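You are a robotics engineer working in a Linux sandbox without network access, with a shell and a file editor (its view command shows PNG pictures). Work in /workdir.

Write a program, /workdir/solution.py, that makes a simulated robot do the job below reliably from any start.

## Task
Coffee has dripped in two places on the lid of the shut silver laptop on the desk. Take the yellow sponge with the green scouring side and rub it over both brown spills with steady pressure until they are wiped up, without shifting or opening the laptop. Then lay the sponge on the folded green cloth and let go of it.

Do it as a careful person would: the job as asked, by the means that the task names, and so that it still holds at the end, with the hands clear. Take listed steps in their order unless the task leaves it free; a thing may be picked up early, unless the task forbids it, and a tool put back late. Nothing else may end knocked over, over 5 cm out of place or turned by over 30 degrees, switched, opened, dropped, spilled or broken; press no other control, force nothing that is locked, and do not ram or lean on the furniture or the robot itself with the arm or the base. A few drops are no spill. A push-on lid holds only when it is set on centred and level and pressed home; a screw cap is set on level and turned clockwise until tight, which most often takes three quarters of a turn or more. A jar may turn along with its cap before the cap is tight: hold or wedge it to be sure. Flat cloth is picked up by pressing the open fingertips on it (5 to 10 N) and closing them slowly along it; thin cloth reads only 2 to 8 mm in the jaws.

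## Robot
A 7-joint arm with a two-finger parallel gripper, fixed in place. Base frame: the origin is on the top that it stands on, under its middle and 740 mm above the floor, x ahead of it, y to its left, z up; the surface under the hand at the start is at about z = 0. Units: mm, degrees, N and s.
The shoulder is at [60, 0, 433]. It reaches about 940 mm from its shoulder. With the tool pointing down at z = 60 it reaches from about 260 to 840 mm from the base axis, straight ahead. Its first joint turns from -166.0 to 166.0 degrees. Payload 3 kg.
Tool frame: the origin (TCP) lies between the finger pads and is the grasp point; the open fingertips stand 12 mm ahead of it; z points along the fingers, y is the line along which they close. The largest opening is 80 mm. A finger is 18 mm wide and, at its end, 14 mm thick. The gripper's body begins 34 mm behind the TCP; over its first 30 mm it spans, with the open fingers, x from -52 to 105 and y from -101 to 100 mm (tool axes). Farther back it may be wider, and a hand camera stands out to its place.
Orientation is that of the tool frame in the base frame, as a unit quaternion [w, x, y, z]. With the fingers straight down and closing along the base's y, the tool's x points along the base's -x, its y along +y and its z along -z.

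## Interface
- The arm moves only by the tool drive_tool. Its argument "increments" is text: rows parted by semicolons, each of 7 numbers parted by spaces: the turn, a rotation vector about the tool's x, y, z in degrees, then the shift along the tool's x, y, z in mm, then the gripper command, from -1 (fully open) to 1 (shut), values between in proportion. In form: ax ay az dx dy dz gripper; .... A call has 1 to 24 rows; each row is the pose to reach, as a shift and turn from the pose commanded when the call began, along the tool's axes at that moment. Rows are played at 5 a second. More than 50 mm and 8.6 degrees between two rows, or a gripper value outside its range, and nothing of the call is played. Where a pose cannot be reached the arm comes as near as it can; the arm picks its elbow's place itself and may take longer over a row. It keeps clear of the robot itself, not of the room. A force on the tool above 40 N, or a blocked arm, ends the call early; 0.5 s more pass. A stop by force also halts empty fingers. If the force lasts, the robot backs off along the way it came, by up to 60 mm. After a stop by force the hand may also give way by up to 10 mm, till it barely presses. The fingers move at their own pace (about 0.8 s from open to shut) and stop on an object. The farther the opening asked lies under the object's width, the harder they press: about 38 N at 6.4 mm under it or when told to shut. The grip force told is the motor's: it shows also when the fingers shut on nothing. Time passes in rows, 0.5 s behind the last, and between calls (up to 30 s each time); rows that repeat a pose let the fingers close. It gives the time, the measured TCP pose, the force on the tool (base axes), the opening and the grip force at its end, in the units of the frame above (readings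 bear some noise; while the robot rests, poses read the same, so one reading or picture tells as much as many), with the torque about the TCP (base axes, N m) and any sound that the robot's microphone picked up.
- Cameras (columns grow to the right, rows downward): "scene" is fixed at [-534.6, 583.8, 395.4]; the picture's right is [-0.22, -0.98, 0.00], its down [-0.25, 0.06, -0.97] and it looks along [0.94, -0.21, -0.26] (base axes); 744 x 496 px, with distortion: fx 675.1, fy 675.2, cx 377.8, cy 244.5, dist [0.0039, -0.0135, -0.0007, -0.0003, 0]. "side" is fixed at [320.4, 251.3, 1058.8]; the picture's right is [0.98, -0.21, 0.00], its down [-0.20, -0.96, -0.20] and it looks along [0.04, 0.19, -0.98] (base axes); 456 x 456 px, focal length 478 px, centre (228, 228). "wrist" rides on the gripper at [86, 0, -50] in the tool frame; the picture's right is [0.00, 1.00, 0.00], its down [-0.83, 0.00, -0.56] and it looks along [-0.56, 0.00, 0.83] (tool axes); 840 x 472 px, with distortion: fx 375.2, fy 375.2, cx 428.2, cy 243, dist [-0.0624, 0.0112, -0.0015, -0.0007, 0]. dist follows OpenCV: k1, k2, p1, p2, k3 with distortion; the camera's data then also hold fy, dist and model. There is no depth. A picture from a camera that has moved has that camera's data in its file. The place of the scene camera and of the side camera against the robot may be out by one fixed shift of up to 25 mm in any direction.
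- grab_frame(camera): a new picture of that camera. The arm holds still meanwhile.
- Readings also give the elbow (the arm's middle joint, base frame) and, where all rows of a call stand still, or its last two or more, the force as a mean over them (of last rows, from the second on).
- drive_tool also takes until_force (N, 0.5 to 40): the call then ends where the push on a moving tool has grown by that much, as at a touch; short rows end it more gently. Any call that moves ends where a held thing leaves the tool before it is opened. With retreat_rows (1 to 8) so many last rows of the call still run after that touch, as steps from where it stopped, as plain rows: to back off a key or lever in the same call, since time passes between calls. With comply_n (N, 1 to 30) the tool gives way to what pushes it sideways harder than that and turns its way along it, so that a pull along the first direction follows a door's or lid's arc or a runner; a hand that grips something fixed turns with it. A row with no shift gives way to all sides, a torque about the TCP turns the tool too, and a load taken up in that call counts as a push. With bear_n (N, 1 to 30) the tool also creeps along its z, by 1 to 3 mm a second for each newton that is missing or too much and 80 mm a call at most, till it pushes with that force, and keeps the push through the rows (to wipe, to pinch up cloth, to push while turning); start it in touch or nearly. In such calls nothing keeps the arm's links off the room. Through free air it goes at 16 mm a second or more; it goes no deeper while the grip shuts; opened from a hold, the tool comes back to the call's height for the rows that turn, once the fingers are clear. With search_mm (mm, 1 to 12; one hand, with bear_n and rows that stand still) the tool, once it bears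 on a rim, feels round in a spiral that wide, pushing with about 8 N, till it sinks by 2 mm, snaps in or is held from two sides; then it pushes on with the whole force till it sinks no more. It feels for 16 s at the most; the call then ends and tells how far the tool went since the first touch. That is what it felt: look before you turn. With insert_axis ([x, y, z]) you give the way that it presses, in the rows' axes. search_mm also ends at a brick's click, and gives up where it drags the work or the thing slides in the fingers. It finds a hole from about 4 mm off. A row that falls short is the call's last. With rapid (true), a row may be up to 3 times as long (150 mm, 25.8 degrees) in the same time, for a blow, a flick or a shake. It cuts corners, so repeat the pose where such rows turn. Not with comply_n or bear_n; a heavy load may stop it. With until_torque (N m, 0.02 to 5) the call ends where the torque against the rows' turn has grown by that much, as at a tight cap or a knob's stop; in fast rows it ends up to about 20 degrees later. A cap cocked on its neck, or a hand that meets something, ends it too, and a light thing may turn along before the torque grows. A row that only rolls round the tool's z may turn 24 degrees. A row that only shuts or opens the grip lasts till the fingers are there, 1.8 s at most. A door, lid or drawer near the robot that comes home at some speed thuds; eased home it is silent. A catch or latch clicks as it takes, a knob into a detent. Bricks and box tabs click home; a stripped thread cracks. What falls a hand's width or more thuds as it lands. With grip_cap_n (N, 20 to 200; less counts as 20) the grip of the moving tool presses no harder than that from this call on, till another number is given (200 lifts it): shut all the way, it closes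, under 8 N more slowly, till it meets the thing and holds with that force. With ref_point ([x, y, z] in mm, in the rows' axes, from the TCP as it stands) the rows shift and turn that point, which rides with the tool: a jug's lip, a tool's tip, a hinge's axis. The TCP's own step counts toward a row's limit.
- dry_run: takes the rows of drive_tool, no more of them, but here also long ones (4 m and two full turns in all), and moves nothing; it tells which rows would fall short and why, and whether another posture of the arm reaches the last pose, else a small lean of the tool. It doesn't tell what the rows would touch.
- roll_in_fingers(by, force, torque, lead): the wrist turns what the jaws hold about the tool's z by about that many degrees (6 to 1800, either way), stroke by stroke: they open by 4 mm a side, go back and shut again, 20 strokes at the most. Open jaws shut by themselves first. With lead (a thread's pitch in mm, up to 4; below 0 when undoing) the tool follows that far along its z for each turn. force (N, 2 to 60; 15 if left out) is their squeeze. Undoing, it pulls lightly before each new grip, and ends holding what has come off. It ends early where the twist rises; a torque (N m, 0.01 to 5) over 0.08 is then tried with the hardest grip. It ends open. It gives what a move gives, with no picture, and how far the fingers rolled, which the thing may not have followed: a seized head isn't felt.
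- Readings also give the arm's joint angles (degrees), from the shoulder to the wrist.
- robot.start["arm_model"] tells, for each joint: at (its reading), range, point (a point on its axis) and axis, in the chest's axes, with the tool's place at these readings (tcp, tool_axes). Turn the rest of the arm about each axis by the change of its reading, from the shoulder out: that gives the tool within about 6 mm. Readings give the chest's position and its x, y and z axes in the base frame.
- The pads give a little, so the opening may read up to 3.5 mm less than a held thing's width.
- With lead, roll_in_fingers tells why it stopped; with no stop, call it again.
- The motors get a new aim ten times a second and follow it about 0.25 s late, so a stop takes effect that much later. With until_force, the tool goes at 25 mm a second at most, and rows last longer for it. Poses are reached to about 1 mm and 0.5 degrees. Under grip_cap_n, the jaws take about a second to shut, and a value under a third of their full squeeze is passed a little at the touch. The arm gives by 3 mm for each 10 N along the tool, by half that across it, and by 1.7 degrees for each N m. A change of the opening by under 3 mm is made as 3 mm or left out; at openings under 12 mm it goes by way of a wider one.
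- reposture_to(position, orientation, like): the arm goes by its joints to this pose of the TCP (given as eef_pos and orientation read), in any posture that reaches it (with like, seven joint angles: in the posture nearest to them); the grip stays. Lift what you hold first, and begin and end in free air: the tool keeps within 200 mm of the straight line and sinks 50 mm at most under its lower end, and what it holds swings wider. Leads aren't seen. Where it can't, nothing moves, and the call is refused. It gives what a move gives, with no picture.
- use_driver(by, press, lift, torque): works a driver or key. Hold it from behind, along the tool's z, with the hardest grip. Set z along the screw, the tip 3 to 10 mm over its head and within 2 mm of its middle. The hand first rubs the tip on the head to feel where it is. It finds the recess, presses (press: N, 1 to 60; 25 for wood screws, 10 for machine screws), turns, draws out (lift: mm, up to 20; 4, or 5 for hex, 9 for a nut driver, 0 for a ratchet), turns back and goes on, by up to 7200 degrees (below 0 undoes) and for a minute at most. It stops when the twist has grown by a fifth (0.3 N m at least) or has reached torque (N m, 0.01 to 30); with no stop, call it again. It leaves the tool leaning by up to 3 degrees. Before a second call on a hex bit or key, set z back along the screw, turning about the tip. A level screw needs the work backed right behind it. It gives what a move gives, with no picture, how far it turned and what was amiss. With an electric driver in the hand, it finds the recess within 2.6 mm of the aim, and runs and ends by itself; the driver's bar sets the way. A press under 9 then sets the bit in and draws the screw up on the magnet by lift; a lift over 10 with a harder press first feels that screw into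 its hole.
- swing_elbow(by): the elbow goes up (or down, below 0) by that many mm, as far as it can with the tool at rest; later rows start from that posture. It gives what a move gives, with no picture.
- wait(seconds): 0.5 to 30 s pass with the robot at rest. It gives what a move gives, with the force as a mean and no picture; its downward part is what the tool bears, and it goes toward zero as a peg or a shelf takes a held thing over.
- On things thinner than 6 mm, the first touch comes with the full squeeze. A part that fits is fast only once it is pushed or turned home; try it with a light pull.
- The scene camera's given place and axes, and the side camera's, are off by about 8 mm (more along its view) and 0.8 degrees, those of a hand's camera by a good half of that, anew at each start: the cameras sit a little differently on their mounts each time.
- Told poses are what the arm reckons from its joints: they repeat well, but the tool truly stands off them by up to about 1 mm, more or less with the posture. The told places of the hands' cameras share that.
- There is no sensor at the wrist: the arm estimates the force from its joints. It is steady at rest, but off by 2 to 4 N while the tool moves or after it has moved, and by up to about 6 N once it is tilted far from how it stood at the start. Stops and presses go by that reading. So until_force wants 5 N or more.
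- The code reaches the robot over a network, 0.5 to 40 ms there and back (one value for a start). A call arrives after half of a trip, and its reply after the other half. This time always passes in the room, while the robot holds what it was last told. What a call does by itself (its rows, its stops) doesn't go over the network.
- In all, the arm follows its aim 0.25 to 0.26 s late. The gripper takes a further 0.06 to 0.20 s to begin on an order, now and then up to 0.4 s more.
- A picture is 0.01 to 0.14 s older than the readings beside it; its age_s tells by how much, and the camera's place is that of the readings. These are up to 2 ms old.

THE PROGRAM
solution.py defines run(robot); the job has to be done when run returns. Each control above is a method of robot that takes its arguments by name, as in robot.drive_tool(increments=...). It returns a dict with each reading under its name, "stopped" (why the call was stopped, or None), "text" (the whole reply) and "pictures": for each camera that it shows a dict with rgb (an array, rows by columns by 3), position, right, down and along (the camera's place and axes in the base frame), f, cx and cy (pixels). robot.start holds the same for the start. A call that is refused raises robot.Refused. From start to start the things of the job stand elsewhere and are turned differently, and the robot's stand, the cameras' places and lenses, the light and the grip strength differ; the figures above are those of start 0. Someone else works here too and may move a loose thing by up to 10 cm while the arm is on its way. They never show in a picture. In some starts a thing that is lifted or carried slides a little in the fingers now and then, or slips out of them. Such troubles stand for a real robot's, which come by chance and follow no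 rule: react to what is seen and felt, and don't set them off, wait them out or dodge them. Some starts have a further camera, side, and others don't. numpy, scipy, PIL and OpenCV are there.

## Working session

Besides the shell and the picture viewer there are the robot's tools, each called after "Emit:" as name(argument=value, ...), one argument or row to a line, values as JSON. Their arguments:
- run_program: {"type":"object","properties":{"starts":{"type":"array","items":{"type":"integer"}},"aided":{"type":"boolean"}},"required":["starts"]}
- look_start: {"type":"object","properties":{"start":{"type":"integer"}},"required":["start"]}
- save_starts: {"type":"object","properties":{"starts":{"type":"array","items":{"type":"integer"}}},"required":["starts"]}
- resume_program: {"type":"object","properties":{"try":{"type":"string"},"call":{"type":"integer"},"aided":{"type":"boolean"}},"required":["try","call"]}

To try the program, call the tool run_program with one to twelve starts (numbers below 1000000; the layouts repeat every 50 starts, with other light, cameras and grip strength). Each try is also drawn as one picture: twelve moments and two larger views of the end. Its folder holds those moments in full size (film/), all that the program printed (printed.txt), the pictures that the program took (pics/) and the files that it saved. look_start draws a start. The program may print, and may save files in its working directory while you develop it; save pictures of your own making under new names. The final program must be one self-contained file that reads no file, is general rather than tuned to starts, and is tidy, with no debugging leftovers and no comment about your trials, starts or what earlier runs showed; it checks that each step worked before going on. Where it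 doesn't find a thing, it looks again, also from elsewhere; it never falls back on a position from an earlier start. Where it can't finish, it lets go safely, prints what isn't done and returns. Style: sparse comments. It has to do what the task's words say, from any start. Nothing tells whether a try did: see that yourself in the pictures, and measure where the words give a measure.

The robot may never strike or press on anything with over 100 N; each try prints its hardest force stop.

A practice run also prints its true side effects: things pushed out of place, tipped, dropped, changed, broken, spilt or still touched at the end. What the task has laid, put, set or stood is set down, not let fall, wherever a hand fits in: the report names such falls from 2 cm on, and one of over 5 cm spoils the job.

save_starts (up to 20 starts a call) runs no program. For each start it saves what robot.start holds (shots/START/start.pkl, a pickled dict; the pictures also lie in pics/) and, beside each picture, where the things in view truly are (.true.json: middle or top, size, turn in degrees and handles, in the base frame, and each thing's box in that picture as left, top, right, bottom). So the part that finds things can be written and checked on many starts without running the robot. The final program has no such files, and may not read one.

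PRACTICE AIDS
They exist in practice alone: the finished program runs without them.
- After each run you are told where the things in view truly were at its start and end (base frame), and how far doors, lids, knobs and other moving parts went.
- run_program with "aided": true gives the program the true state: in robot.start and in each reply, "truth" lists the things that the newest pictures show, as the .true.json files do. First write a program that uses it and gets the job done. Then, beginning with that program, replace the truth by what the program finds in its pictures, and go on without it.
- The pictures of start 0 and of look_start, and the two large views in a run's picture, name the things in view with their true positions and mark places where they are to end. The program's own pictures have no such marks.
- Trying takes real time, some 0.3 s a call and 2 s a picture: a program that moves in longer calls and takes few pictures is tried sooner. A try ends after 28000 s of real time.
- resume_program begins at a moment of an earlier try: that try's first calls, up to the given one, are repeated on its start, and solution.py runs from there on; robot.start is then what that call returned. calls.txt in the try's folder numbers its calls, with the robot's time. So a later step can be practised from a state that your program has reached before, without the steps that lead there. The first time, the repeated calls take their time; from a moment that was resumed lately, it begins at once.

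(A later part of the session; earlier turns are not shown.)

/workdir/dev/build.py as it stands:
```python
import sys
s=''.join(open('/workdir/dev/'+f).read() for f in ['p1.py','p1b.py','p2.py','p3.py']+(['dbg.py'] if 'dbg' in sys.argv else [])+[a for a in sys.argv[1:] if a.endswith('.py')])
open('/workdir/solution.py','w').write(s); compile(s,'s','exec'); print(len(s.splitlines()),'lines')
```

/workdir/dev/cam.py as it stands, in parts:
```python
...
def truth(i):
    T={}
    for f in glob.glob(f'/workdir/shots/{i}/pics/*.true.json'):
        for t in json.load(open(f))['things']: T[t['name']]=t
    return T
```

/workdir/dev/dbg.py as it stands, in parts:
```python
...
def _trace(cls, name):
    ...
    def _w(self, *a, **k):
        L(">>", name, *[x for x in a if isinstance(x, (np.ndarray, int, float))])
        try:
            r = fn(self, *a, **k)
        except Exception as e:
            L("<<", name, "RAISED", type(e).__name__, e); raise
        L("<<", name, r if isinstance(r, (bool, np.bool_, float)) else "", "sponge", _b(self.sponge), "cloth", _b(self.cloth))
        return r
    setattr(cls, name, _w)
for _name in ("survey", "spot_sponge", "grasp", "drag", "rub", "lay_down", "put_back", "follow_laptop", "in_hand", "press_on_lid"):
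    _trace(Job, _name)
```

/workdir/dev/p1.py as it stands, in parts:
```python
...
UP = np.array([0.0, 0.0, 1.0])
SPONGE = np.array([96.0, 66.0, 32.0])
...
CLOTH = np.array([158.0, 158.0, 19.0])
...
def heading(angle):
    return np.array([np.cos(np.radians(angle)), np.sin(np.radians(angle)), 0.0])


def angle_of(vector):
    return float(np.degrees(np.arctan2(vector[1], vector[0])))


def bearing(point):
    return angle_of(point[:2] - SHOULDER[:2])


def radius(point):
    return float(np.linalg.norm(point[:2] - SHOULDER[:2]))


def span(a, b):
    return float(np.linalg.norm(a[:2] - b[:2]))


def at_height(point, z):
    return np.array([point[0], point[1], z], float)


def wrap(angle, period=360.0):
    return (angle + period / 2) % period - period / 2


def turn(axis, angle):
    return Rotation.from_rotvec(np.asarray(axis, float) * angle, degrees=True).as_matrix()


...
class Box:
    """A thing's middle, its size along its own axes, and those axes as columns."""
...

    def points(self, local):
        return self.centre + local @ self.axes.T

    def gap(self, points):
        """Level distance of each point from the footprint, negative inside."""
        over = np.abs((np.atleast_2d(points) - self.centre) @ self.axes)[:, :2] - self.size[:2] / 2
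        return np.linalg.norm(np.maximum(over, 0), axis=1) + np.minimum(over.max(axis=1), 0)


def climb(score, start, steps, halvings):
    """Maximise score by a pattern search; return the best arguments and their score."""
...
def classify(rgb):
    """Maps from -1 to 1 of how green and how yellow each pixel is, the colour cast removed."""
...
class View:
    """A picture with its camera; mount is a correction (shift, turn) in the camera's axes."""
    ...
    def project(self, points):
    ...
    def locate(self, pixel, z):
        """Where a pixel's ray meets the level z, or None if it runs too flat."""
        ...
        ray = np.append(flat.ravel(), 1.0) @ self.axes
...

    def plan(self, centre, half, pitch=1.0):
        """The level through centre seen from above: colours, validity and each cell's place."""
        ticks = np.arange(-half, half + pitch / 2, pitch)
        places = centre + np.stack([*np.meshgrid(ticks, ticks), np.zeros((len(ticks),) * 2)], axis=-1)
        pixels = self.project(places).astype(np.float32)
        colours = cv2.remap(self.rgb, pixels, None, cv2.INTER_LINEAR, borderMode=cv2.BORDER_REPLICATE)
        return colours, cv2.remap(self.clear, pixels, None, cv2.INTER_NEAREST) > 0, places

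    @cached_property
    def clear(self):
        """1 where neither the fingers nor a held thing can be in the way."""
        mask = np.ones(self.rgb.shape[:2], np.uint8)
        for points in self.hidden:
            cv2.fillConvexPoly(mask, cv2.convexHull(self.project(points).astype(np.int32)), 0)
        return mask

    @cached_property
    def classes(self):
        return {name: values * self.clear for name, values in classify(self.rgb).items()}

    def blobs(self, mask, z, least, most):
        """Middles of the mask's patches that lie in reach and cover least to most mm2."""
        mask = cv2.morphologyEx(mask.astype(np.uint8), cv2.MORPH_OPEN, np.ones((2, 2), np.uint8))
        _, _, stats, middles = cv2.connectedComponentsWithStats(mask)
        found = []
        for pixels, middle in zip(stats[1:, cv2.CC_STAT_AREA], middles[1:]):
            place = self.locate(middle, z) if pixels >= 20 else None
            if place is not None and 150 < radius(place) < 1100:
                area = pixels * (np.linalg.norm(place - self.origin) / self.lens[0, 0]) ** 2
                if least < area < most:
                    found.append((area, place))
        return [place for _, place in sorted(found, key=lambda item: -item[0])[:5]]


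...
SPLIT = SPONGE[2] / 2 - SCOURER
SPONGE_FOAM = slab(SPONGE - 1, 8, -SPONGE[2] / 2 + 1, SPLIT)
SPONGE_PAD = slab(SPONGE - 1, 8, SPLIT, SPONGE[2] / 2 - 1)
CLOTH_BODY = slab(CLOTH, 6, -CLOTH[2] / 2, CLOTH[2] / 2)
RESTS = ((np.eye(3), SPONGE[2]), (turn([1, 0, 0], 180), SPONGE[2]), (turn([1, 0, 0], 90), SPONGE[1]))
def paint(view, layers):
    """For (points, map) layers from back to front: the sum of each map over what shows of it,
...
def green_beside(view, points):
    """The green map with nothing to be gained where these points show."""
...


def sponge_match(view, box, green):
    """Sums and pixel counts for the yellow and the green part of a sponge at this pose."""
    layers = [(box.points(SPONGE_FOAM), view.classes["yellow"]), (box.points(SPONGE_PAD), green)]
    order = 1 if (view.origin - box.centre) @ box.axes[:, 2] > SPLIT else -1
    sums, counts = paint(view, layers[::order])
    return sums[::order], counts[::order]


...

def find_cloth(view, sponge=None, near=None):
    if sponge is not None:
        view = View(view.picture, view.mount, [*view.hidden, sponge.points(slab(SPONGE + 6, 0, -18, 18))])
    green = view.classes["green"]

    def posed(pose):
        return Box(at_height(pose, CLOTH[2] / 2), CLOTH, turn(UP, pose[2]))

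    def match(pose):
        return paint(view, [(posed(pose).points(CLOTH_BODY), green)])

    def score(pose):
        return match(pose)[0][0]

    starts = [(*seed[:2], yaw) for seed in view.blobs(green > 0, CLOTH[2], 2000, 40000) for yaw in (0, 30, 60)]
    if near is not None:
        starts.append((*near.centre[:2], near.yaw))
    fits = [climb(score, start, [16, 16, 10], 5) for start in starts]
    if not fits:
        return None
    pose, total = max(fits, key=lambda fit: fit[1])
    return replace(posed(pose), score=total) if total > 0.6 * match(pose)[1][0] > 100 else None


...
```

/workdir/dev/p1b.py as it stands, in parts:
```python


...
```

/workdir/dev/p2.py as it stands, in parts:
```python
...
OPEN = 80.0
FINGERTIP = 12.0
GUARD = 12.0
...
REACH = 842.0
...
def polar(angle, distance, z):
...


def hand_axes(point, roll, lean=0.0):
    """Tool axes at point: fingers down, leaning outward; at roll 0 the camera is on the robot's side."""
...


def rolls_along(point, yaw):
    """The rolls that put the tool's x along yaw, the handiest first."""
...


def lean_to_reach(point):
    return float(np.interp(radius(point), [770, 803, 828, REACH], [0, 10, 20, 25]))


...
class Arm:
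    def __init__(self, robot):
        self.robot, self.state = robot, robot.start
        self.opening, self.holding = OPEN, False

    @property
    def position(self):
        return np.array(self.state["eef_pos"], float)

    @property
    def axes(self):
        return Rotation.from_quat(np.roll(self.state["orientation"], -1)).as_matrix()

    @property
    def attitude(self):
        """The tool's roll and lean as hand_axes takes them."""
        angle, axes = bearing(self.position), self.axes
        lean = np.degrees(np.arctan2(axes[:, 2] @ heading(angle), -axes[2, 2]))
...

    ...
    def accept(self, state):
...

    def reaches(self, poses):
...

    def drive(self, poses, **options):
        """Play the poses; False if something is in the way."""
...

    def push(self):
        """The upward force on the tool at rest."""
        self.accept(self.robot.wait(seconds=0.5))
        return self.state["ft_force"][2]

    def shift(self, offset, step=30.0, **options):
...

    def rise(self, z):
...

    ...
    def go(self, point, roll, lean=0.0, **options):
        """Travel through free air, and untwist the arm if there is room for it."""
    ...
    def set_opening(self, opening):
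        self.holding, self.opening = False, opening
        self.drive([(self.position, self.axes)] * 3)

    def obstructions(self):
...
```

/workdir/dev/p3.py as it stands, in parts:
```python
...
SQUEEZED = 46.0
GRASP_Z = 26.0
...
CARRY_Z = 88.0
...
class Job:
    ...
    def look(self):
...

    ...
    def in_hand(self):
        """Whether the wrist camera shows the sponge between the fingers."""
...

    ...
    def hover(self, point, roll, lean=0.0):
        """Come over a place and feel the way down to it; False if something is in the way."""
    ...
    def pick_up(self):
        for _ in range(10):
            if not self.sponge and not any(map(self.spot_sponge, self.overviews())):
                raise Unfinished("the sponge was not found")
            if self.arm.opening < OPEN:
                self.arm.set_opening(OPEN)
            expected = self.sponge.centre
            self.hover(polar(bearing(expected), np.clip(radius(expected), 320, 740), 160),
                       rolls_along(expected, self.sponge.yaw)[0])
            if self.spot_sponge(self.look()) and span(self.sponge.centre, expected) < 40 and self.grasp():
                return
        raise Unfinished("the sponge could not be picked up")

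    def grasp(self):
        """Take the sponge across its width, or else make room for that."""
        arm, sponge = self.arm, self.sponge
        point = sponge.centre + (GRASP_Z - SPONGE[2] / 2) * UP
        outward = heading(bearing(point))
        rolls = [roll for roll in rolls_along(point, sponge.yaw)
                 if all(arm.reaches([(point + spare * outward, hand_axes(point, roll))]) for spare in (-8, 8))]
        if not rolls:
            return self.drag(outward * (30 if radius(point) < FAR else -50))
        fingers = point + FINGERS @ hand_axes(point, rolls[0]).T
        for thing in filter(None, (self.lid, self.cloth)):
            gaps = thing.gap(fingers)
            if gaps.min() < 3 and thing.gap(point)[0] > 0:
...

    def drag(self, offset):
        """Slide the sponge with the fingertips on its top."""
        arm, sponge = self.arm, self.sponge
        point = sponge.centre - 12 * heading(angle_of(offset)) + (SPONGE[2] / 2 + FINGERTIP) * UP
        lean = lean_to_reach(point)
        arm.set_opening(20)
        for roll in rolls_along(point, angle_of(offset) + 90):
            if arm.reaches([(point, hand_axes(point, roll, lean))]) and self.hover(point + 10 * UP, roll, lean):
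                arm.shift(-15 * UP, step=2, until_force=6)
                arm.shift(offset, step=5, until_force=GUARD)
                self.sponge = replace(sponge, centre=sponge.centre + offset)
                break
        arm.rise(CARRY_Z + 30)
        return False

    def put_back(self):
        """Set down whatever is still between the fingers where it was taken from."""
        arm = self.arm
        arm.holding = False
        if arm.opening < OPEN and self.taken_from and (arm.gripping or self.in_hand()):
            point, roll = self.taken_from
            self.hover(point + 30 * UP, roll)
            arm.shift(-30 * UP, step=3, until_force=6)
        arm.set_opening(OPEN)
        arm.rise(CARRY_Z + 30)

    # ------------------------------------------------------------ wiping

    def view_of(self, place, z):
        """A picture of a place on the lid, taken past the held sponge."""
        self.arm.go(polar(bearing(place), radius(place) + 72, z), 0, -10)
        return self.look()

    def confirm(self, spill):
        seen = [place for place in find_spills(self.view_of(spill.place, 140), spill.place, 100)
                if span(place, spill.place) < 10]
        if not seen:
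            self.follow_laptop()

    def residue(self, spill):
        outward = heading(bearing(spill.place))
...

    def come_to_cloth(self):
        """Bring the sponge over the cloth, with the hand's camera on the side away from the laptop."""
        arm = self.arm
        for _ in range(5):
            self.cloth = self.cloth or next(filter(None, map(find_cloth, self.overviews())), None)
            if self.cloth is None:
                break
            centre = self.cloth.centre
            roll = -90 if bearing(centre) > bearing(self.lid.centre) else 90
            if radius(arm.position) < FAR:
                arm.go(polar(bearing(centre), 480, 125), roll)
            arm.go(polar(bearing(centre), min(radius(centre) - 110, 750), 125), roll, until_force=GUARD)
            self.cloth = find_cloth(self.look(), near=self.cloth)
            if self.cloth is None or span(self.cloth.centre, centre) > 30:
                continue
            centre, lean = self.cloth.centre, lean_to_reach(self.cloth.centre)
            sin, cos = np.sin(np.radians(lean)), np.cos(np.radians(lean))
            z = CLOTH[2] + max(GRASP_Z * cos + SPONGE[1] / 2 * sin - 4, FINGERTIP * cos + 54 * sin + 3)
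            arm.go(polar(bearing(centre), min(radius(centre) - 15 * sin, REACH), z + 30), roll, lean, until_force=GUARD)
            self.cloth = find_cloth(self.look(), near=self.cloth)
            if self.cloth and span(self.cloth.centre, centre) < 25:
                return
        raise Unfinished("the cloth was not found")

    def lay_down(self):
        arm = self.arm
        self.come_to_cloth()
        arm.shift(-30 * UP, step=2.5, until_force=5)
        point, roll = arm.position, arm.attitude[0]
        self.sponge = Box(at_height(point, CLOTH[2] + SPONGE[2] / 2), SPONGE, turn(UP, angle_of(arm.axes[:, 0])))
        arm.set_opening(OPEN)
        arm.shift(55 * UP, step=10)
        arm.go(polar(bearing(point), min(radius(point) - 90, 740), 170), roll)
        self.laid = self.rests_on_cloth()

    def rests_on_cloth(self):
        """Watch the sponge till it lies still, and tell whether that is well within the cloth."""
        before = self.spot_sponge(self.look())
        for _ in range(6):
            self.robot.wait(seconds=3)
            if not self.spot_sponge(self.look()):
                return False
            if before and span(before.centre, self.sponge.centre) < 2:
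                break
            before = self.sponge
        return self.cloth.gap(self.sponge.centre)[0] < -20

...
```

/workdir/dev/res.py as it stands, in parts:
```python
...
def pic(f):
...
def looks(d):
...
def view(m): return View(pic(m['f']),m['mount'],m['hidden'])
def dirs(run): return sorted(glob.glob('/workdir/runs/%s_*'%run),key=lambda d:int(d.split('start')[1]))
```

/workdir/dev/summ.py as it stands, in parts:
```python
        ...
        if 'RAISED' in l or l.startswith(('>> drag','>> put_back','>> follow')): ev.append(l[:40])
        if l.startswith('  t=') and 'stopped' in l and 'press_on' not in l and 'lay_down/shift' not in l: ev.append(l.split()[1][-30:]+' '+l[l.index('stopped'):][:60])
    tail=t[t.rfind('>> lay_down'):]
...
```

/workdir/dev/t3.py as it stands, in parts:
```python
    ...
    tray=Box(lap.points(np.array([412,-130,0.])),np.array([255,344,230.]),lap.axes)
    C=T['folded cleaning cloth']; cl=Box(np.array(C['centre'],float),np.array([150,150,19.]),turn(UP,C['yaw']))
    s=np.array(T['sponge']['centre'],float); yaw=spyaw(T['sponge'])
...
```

View /workdir/dev/m.png

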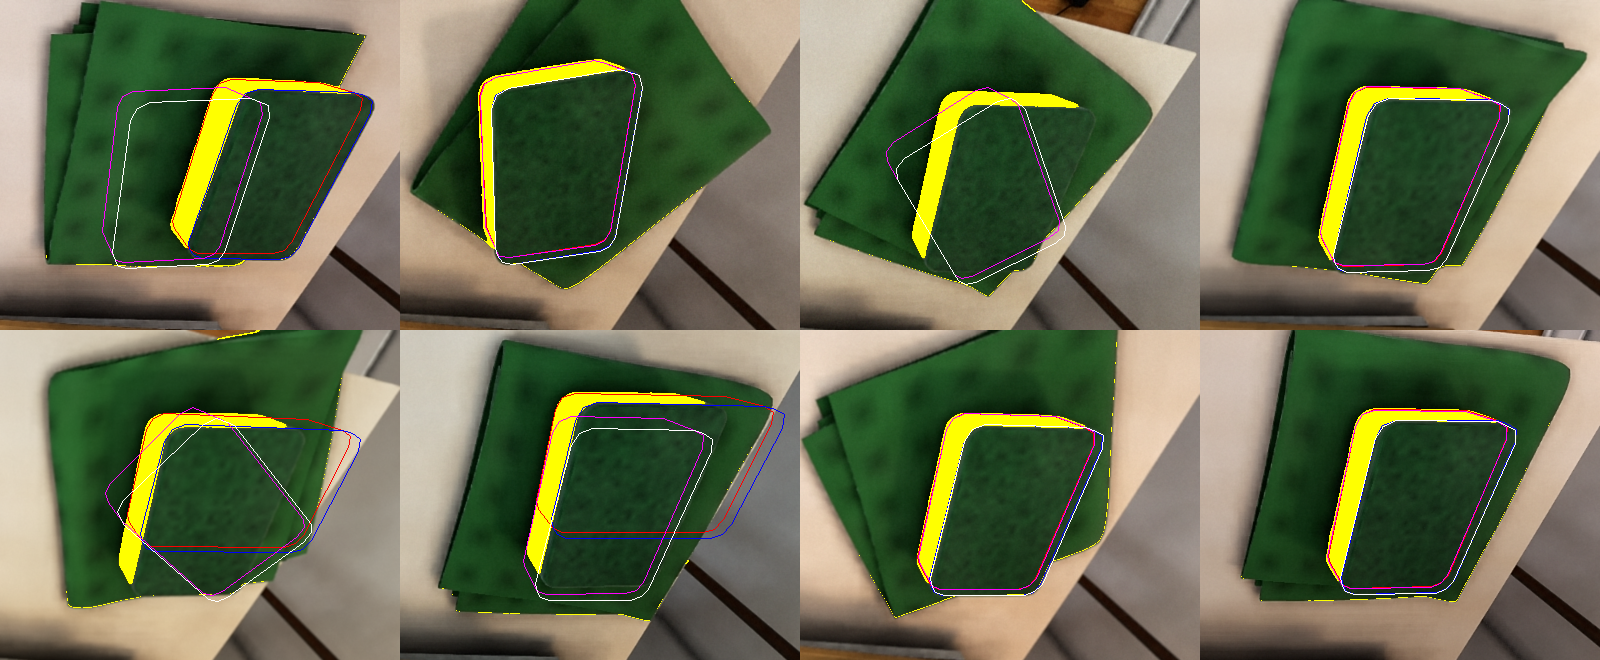

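```bash
cd /workdir/dev; cp p1.py p1_old.py; python3 - <<'E'
s=open('p1.py').read()
old=s[s.index('def sponge_match'):s.index('def find_cloth')]
s=s.replace(old,'''def sponge_match(view, box, maps):
    """Sums of the two maps and pixel counts over the yellow and the green part of a sponge at this pose."""
    layers = [(box.points(part), values) for part, values in zip((SPONGE_FOAM, SPONGE_PAD), maps)]
    order = 1 if (view.origin - box.centre) @ box.axes[:, 2] > SPLIT else -1
    sums, counts = paint(view, layers[::order])
    return sums[::order], counts[::order]


def centre_on(view, box, part, seed):
    """Shift a sponge till what shows of its yellow (0) or green (1) part is centred on the seed."""
    for _ in range(2):
        matches = [sponge_match(view, box, (grid, grid)) for grid in view.grids]
        if matches[0][1][part] > 0:
            middle = view.locate([sums[part] / counts[part] for sums, counts in matches], seed[2])
            box = box if middle is None else replace(box, centre=box.centre + seed - middle)
    return box


def fit_sponge(view, box, maps, halvings):
    """Refine a sponge's place and yaw."""
    def moved(change):
        return replace(box, centre=box.centre + at_height(change, 0), axes=turn(UP, change[2]) @ box.axes)

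    change, score = climb(lambda c: sponge_match(view, moved(c), maps)[0] @ [2, 1], np.zeros(3), [4, 4, 4], halvings)
    return replace(moved(change), score=score)


def is_sponge(view, box):
    sums, counts = sponge_match(view, box, (view.classes["yellow"], view.classes["green"]))
    return counts.min() > 0.015 * counts.sum() > 2 and (sums > 0.25 * counts).all() and sums.sum() > 0.6 * counts.sum()


def find_sponge(view, lid, cloth=None, near=None):
    """The sponge on the desk, the lid or the cloth, lying on either face or standing on its side."""
    yellow, green = view.classes["yellow"], view.classes["green"]
    labels, _ = ndimage.label(yellow > 0)
    touching = np.unique(labels[ndimage.binary_dilation(green > 0, iterations=4)])
    if cloth is not None:
        green = green_beside(view, cloth.points(CLOTH_BODY))
    seeds = [(0, seed) for seed in view.blobs(np.isin(labels, touching[touching > 0]), 25, 60, 11000)]
    seeds += [(1, seed) for seed in view.blobs(green > 0, 35, 600, 11000)]
    supports = [thing for thing in (lid, cloth) if thing is not None]

    def level_at(point):
        return max((thing.size[2] for thing in supports if thing.gap(point)[0] < 0), default=0.0)

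    rough = [] if near is None else [fit_sponge(view, near, (yellow, green), 1)]
    for (part, seed), (rest, height) in product(seeds, RESTS):
        for level in {0.0, *(thing.size[2] for thing in supports if thing.gap(seed)[0] < 60)}:
            middle = view.locate(view.project(seed), level + height / 2)
            boxes = [centre_on(view, Box(middle, SPONGE, turn(UP, yaw) @ rest), part, middle)
                     for yaw in range(0, 180 if height == SPONGE[2] else 360, 15)]
            boxes.sort(key=lambda box: -sponge_match(view, box, (yellow, green))[0] @ [2, 1])
            fits = [fit_sponge(view, box, (yellow, green), 1) for box in boxes[:2]]
            rough += [box for box in fits if level_at(box.centre) == level]
    rough.sort(key=lambda box: -box.score)
    fine = [fit_sponge(view, box, (yellow, green), 4) for box in rough[:5]]
    return max((box for box in fine if is_sponge(view, box)), key=lambda box: box.score, default=None)


''')
s=s.replace('''    def blobs(self''','''    @cached_property
    def grids(self):
        """Each pixel's column and row."""
        return np.indices(self.rgb.shape[:2], np.float32)[::-1]

    def blobs(self''')
open('p1.py','w').write(s)
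E
cat > t9.py <<'E'
exec(open('res.py').read())
import re
tt=[]
for run in sys.argv[1:]:
  for d in dirs(run):
    L=list(looks(d)); log=open(d+'/log.txt').read()
    mount=L[-1]['mount']; lid=L[-1]['lid']
    if lid is None: continue
    ref=next((m['sponge'] for m in L if m['who']=='grasp'),None); out=[]; n=0
    for m in L:
        if m['who'] not in ('overviews','pick_up','grasp','rests_on_cloth','lay_down') or m['holding']: continue
        n+=1
        if n>7: break
        v=View(pic(m['f']),mount,m['hidden']); t=time.time()
        c=find_cloth(v,near=m['cloth']) or m['cloth']
        s=find_sponge(v,lid,c,None); tt.append(time.time()-t)
        if s is None: out.append(m['who'][:4]+' None')
        elif m['who'] in ('rests_on_cloth','lay_down') or ref is None: out.append('%s (%.0f %.0f %.0f y%.0f)'%(m['who'][:4],*s.centre,s.yaw%180))
        else: out.append('%s %.0f/%.0f'%(m['who'][:4],np.linalg.norm(s.centre-ref.centre),wrap(s.yaw-ref.yaw,180)))
    print(d[-11:],'; '.join(out))
print(np.mean(tt),max(tt))
E
python3 t9.py 015 011 009 007
```

```text
/015_start1 over 3/0; pick 0/0; gras 0/-0; rest (633 679 35 y140); rest (636 683 35 y139); rest (636 683 35 y139)
/015_start3 over 2/1; pick 0/0; gras 1/0; rest (557 668 35 y153); rest (540 663 35 y156); rest None; rest None
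/015_start6 over 13/1; pick 15/0; pick 0/0; gras 1/-0; rest (562 695 35 y144); rest (562 695 35 y144); over 365/-89
/015_start7 over 2/-0; pick 0/1; gras 1/0; rest (626 646 35 y139); rest (626 646 35 y139)
015_start11 over 6/2; pick 1/0; gras 0/0; rest (560 698 35 y146); rest (560 699 35 y146)
015_start19 over 5/0; pick 0/-0; gras 1/-0; rest (604 664 35 y141); rest (604 663 35 y142)
015_start26 over 4/0; pick 0/0; gras 1/0; rest (573 678 35 y143); rest (573 678 35 y143)
015_start36 over 0/-0; pick 0/-0; gras 0/-0; rest (919 46 35 y94); rest (919 46 35 y94)
/011_start0 over 2/0; pick 0/0; gras 1/0; lay_ (555 674 35 y143)
011_start11 over 4/0; pick 0/0; gras 0/0; over 4/0; pick 1/-1; gras 1/-0; over 5/1
011_start16 over 0/-0; pick 0/-0; gras 0/-0; lay_ (754 39 35 y93)
/009_start1 over 3/1; pick 0/0; gras 0/0; lay_ (602 637 35 y140); lay_ (602 641 35 y140)Traceback (most recent call last):
  File "/workdir/dev/t9.py", line 7, in <module>
    mount=L[-1]['mount']; lid=L[-1]['lid']
          ~^^^^
IndexError: list index out of range
```

```bash
cd /workdir/dev; sed -i 's/    mount=L\[-1\]/    if not L: continue\n    mount=L[-1]/' t9.py; python3 t9.py 009 010 2>&1 | tail -25; python3 - <<'E'
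exec(open('res.py').read())
m=[m for m in looks('/workdir/runs/015_start3') if m['who'].startswith('rests')][-1]
v=view(m); c=find_cloth(v,near=m['cloth']) or m['cloth']
maps=(v.classes['yellow'],green_beside(v,c.points(CLOTH_BODY)))
n=fit_sponge(v,m['sponge'],maps,4); print(c, n, sponge_match(v,n,(v.classes['yellow'],v.classes['green'])), c.gap(n.centre))
im=v.rgb[:,:,::-1].copy(); im[v.classes['yellow']>0]=(0,255,255)
for P,col in zip((SPONGE_FOAM,SPONGE_PAD),((0,0,255),(255,0,0))): cv2.polylines(im,[cv2.convexHull(v.project(n.points(P)).astype(np.int32))],True,col,1)
cv2.polylines(im,[cv2.convexHull(v.project(c.points(CLOTH_BODY)).astype(np.int32))],True,(255,255,255),1)
cv2.imwrite('m.png',im)
E
```

```text
/009_start1 over 3/1; pick 0/0; gras 0/0; lay_ (602 637 35 y140); lay_ (602 641 35 y140)
/009_start3 over 3/0; pick 0/-0; gras 0/-0; lay_ (558 664 35 y145); lay_ (558 667 35 y143)
/009_start5 over 3/0; pick 0/0; gras 1/0; lay_ (578 641 35 y141); lay_ (579 644 35 y142)
/009_start8 over 1/0; pick 0/0; gras 1/0; lay_ (590 633 35 y139); lay_ (590 637 35 y140)
/009_start9 over 1/1; pick 0/0; gras 1/0; lay_ (585 652 35 y140); lay_ (585 654 35 y141)
009_start11 over 5/0; pick 0/0; gras 1/0; lay_ (541 661 35 y142); lay_ (540 649 35 y136)
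009_start12 over 2/0; pick 0/0; gras 0/0
/010_start0 over 2/-0; pick 0/0; gras 0/0
/010_start1 over 4/0; pick 1/0; gras 1/-0
/010_start3 over 3/1; pick 0/0; gras 0/0
/010_start4 over 3/0; pick 0/0; gras 0/0
/010_start5 over 3/0; pick 0/0; gras 1/-0
/010_start8 over 1/0; pick 0/0; gras 1/0
/010_start9 over 1/0; pick 0/0; gras 0/-0
010_start10 over 1/0; pick 0/0; gras 0/0
010_start11 over 5/0; pick 1/0; gras 1/0
010_start13 over 3/1; pick 0/0; gras 1/0
010_start15 over 0/0; pick 0/1; gras 0/0
010_start18 over 4/0; pick 0/0; gras 0/0
0.9612656157949696 2.8560445308685303
Box(centre=array([567.55757379, 685.99308521,   9.5       ]), size=array([158., 158.,  19.]), axes=array([[ 0.96304514, -0.26934005,  0.        ],
       [ 0.26934005,  0.96304514,  0.        ],
       [ 0.        ,  0.        ,  1.        ]]), score=np.float64(59841.316971197724)) Box(centre=array([525.45121744, 661.61064208,  35.        ]), size=array([96., 66., 32.]), axes=array([[-0.94832366, -0.31730466,  0.        ],
       [ 0.31730466, -0.94832366,  0.        ],
       [ 0.        ,  0.        ,  1.        ]]), score=np.float64(4224.15139647061)) (array([ 1480.11762103, 29275.63989419]), array([ 1610., 29382.])) [-31.88250975]
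```

View /workdir/dev/m.png

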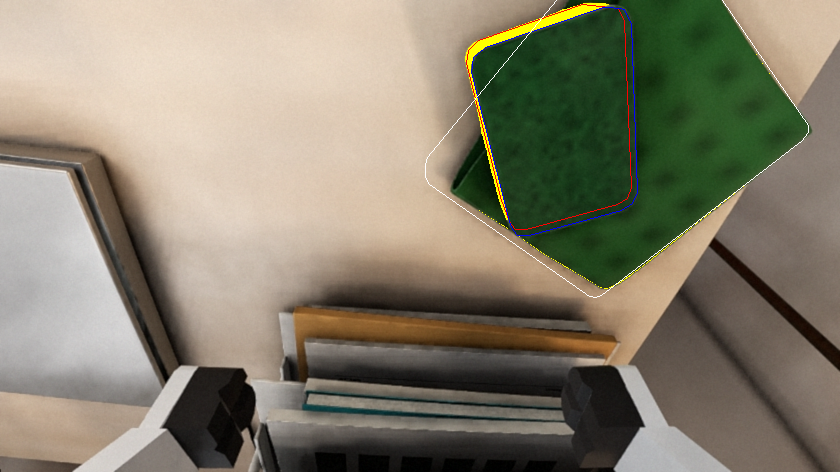

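```bash
cd /workdir/dev; cat > t10.py <<'E'
exec(open('res.py').read()); from cam import truth
ims=[]
for d in dirs(sys.argv[1]):
    st=int(d.split('start')[1])%50; T=np.array(truth(st)['folded cleaning cloth']['centre']); out=[]
    for k,m in enumerate(m for m in looks(d) if m['who']=='come_to_cloth'):
        v=view(m); c=find_cloth(v,near=m['cloth']); out.append((round(span(m['cloth'].centre,T)),c and round(span(c.centre,T))))
        if k==0:
            im=v.rgb[:,:,::-1].copy(); im[v.clear==0]//=2
            for b,col in ((m['cloth'],(255,255,255)),(c,(0,0,255))):
                if b: cv2.polylines(im,[cv2.convexHull(v.project(b.points(CLOTH_BODY)).astype(np.int32))],True,col,2)
            ims.append(cv2.resize(im,None,fx=.45,fy=.45,interpolation=cv2.INTER_AREA))
    print(st,out)
while len(ims)%4: ims.append(ims[0]*0)
cv2.imwrite('m.png',np.vstack([np.hstack(ims[k:k+4]) for k in range(0,len(ims),4)]))
E
python3 t10.py 015
```

```text
1 [(13, 5), (5, 1)]
3 [(11, 41), (41, 5), (5, 4), (4, 4)]
6 [(7, 3), (3, 4)]
7 [(8, 4), (4, 4)]
11 [(3, 5), (5, 3)]
19 [(6, 17), (17, 6)]
26 [(9, 7), (7, 3)]
36 [(4, 5), (5, 6)]
```

View /workdir/dev/m.png

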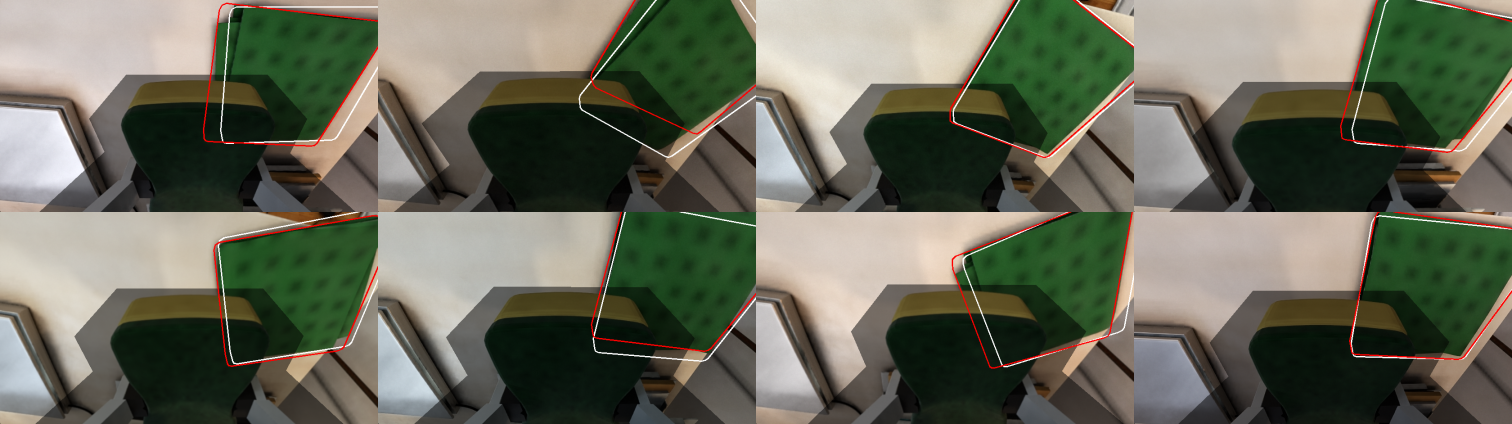

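```bash
cd /workdir/dev; python3 - <<'E'
s=open('p1.py').read()
s=s.replace('''    def score(pose):
        return match(pose)[0][0]
''','''    def score(pose):
        total = match(pose)[0][0]
        return total if near is None else total - abs(total) * min(span(pose, near.centre), 100) / 600
''')
s=s.replace('''    pose, total = max(fits, key=lambda fit: fit[1])
    return replace(posed(pose), score=total) if total > 0.6 * match(pose)[1][0] > 100 else None
''','''    pose, _ = max(fits, key=lambda fit: fit[1])
    (total,), (count,) = match(pose)
    return posed(pose) if total > 0.6 * count > 100 else None
''')
s=s.replace('''    def points(self, local):''','''    @property
    def top(self):
        return self.centre + np.abs(self.axes[2]) @ self.size / 2 * UP

    def points(self, local):''')
open('p1.py','w').write(s)

s=open('p2.py').read()
s=s.replace("[770, 803, 828, REACH], [0, 10, 20, 25]","[770, 803, 828, REACH, 860], [0, 10, 20, 25, 35]")
s=s.replace('''    def push(self):''','''    def wait(self, seconds):
        self.accept(self.robot.wait(seconds=seconds))

    def push(self):''').replace("        self.accept(self.robot.wait(seconds=0.5))\n","        self.wait(0.5)\n")
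open('p2.py','w').write(s)

s=open('p3.py').read()
s=s.replace('''        point = sponge.centre + (GRASP_Z - SPONGE[2] / 2) * UP
        outward =''','''        if abs(sponge.axes[2, 2]) < 0.5:
            return self.drag(-45 * sponge.axes[:, 2])
        point = sponge.centre + (GRASP_Z - SPONGE[2] / 2) * UP
        outward =''')
s=s.replace('''        """Take the sponge across its width, or else make room for that."""''','''        """Take the sponge across its width, or else lay it flat or make room for that."""''')
old=s[s.index("    def drag("):s.index("    # ------------------------------------------------------------ wiping")]
s=s.replace(old,'''    def drag(self, offset):
        """Slide the sponge with the fingertips on its top."""
        arm, sponge = self.arm, self.sponge
        point = sponge.top + FINGERTIP * UP
        point += 20 * heading(angle_of(offset)) * (1 if radius(point) > 760 else -0.6)
        lean = lean_to_reach(point)
        arm.set_opening(20)
        for roll in rolls_along(point, angle_of(offset) + 90):
            if arm.reaches([(point, hand_axes(point, roll, lean))]) and self.hover(point + 10 * UP, roll, lean):
                arm.shift(-15 * UP, step=2, until_force=6)
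                arm.shift(offset, step=5, until_force=GUARD)
                self.sponge = replace(sponge, centre=sponge.centre + offset)
                break
        arm.rise(CARRY_Z + 30)
        return False

    def sponge_row(self):
        """The row of the wrist picture at which the largest yellow patch begins."""
        labels, count = ndimage.label(classify(self.look().rgb)["yellow"] > 0)
        sizes = np.bincount(labels.ravel())[1:]
        return np.nonzero(labels == sizes.argmax() + 1)[0].min() if count and sizes.max() > 2000 else np.nan

    def let_go(self):
        """Open the hand. The foam can cling to a finger, so see that it stays behind before lifting."""
        arm = self.arm
        point, axes = arm.position, arm.axes
        for attempt in range(8):
            arm.set_opening(OPEN)
            arm.shift(6 * UP)
            row = self.sponge_row()
            arm.shift(20 * axes[:, 0], step=8)
            if not self.sponge_row() - row < 30:
                break
            arm.shift(-20 * axes[:, 0], step=8)
            arm.shift(point - arm.position)
            arm.set_opening(SQUEEZED if attempt % 2 else 60)
        arm.set_opening(OPEN)
        arm.shift(50 * UP, step=10)

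    def put_back(self):
        """Set down whatever is still between the fingers where it was taken from."""
        arm = self.arm
        arm.holding = False
        if arm.opening == SQUEEZED and (arm.gripping or self.in_hand()):
            point, roll = self.taken_from
            self.hover(point + 30 * UP, roll)
            arm.shift(-30 * UP, step=3, until_force=6)
            self.let_go()
        arm.set_opening(OPEN)
        arm.rise(CARRY_Z + 30)

''')
s=s.replace('''            if self.arm.opening < OPEN:
                self.arm.set_opening(OPEN)
''','''            self.arm.set_opening(OPEN)
''')
s=s.replace('''            centre, lean = self.cloth.centre, lean_to_reach(self.cloth.centre)
            sin, cos = np.sin(np.radians(lean)), np.cos(np.radians(lean))
            z = CLOTH[2] + max(GRASP_Z * cos + SPONGE[1] / 2 * sin - 4, FINGERTIP * cos + 54 * sin + 3)
            arm.go(polar(bearing(centre), min(radius(centre) - 15 * sin, REACH), z + 30), roll, lean, until_force=GUARD)
''','''            centre = self.cloth.centre
            point = polar(bearing(centre), min(radius(centre) - 25 * np.radians(lean_to_reach(centre)), REACH), 0)
            lean = lean_to_reach(point)
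            sin, cos = np.sin(np.radians(lean)), np.cos(np.radians(lean))
            z = CLOTH[2] + max(GRASP_Z * cos + SPONGE[1] / 2 * sin - 4, FINGERTIP * cos + 54 * sin + 4)
            arm.go(at_height(point, z + 30), roll, lean, until_force=GUARD)
''')
s=s.replace('''        point, roll = arm.position, arm.attitude[0]
        self.sponge = Box(at_height(point, CLOTH[2] + SPONGE[2] / 2), SPONGE, turn(UP, angle_of(arm.axes[:, 0])))
        arm.set_opening(OPEN)
        arm.shift(55 * UP, step=10)
        arm.go(polar(bearing(point), min(radius(point) - 90, 740), 170), roll)
''','''        self.let_go()
        point = arm.position + 20 * arm.axes[:, 0]
        arm.go(polar(bearing(point), min(radius(point) - 90, 740), 170), arm.attitude[0])
''')
s=s.replace("self.robot.wait(seconds=3)","self.arm.wait(3)")
open('p3.py','w').write(s)
s=open('p2.py').read()
s=s.replace('''        self.holding, self.opening = False, opening
        self.drive([(self.position, self.axes)] * 3)
''','''        if opening != self.opening:
            self.holding, self.opening = False, opening
            self.drive([(self.position, self.axes)] * 3)
''')
open('p2.py','w').write(s)
s=open('dbg.py').read()
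s=s.replace('"press_on_lid"):','"press_on_lid", "let_go", "sponge_row"):').replace("(bool, np.bool_, float))","(bool, np.bool_, float, np.integer))")
open('dbg.py','w').write(s)
E
python3 t10.py 015;  python3 t10.py 011; sed -n '/def come_to_cloth/,/def do/p' p3.py; python3 build.py dbg
```

```text
1 [(13, 5), (5, 1)]
3 [(11, 4), (41, 5), (5, 5), (4, 4)]
6 [(7, 3), (3, 4)]
7 [(8, 2), (4, 4)]
11 [(3, 4), (5, 3)]
19 [(6, 7), (17, 6)]
26 [(9, 7), (7, 3)]
36 [(4, 5), (5, 6)]
0 [(3, 6), (6, 3)]
11 [(4, 4), (5, 1)]
16 [(6, 6), (6, 6)]
    def come_to_cloth(self):
        """Bring the sponge over the cloth, with the hand's camera on the side away from the laptop."""
        arm = self.arm
        for _ in range(5):
            self.cloth = self.cloth or next(filter(None, map(find_cloth, self.overviews())), None)
            if self.cloth is None:
                break
            centre = self.cloth.centre
            roll = -90 if bearing(centre) > bearing(self.lid.centre) else 90
            if radius(arm.position) < FAR:
                arm.go(polar(bearing(centre), 480, 125), roll)
            arm.go(polar(bearing(centre), min(radius(centre) - 110, 750), 125), roll, until_force=GUARD)
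            self.cloth = find_cloth(self.look(), near=self.cloth)
            if self.cloth is None or span(self.cloth.centre, centre) > 30:
                continue
            centre = self.cloth.centre
            point = polar(bearing(centre), min(radius(centre) - 25 * np.radians(lean_to_reach(centre)), REACH), 0)
            lean = lean_to_reach(point)
            sin, cos = np.sin(np.radians(lean)), np.cos(np.radians(lean))
            z = CLOTH[2] + max(GRASP_Z * cos + SPONGE[1] / 2 * sin - 4, FINGERTIP * cos + 54 * sin + 4)
            arm.go(at_height(point, z + 30), roll, lean, until_force=GUARD)
            self.cloth = find_cloth(self.look(), near=self.cloth)
            if self.cloth and span(self.cloth.centre, centre) < 25:
                return
        raise Unfinished("the cloth was not found")

    def lay_down(self):
        arm = self.arm
        self.come_to_cloth()
        arm.shift(-30 * UP, step=2.5, until_force=5)
        self.let_go()
        point = arm.position + 20 * arm.axes[:, 0]
        arm.go(polar(bearing(point), min(radius(point) - 90, 740), 170), arm.attitude[0])
        self.laid = self.rests_on_cloth()

    def rests_on_cloth(self):
        """Watch the sponge till it lies still, and tell whether that is well within the cloth."""
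        before = self.spot_sponge(self.look())
        for _ in range(6):
            self.arm.wait(3)
            if not self.spot_sponge(self.look()):
                return False
            if before and span(before.centre, self.sponge.centre) < 2:
                break
            before = self.sponge
        return self.cloth.gap(self.sponge.centre)[0] < -20

    def do(self):
980 lines
```

```bash
cd /workdir/dev; python3 - <<'E'
s=open('p3.py').read()
s=s.replace('''            arm.shift(20 * axes[:, 0], step=8)
            if not self.sponge_row() - row < 30:
                break
''','''            clings = arm.shift(20 * axes[:, 0], step=5, until_force=7) and self.sponge_row() - row < 30
            if not clings:
                break
''')
open('p3.py','w').write(s)
s=open('summ.py').read()
s=s.replace("    tail=t[","    rows=re.findall(r'<< sponge_row (\\S+)',t); ev.append('rows '+' '.join(rows))\n    tail=t[").replace("and 'press_on' not in l","and 'held thing' not in l and 'press_on' not in l")
open('summ.py','w').write(s)
E
python3 build.py dbg
```

```text
980 lines
```

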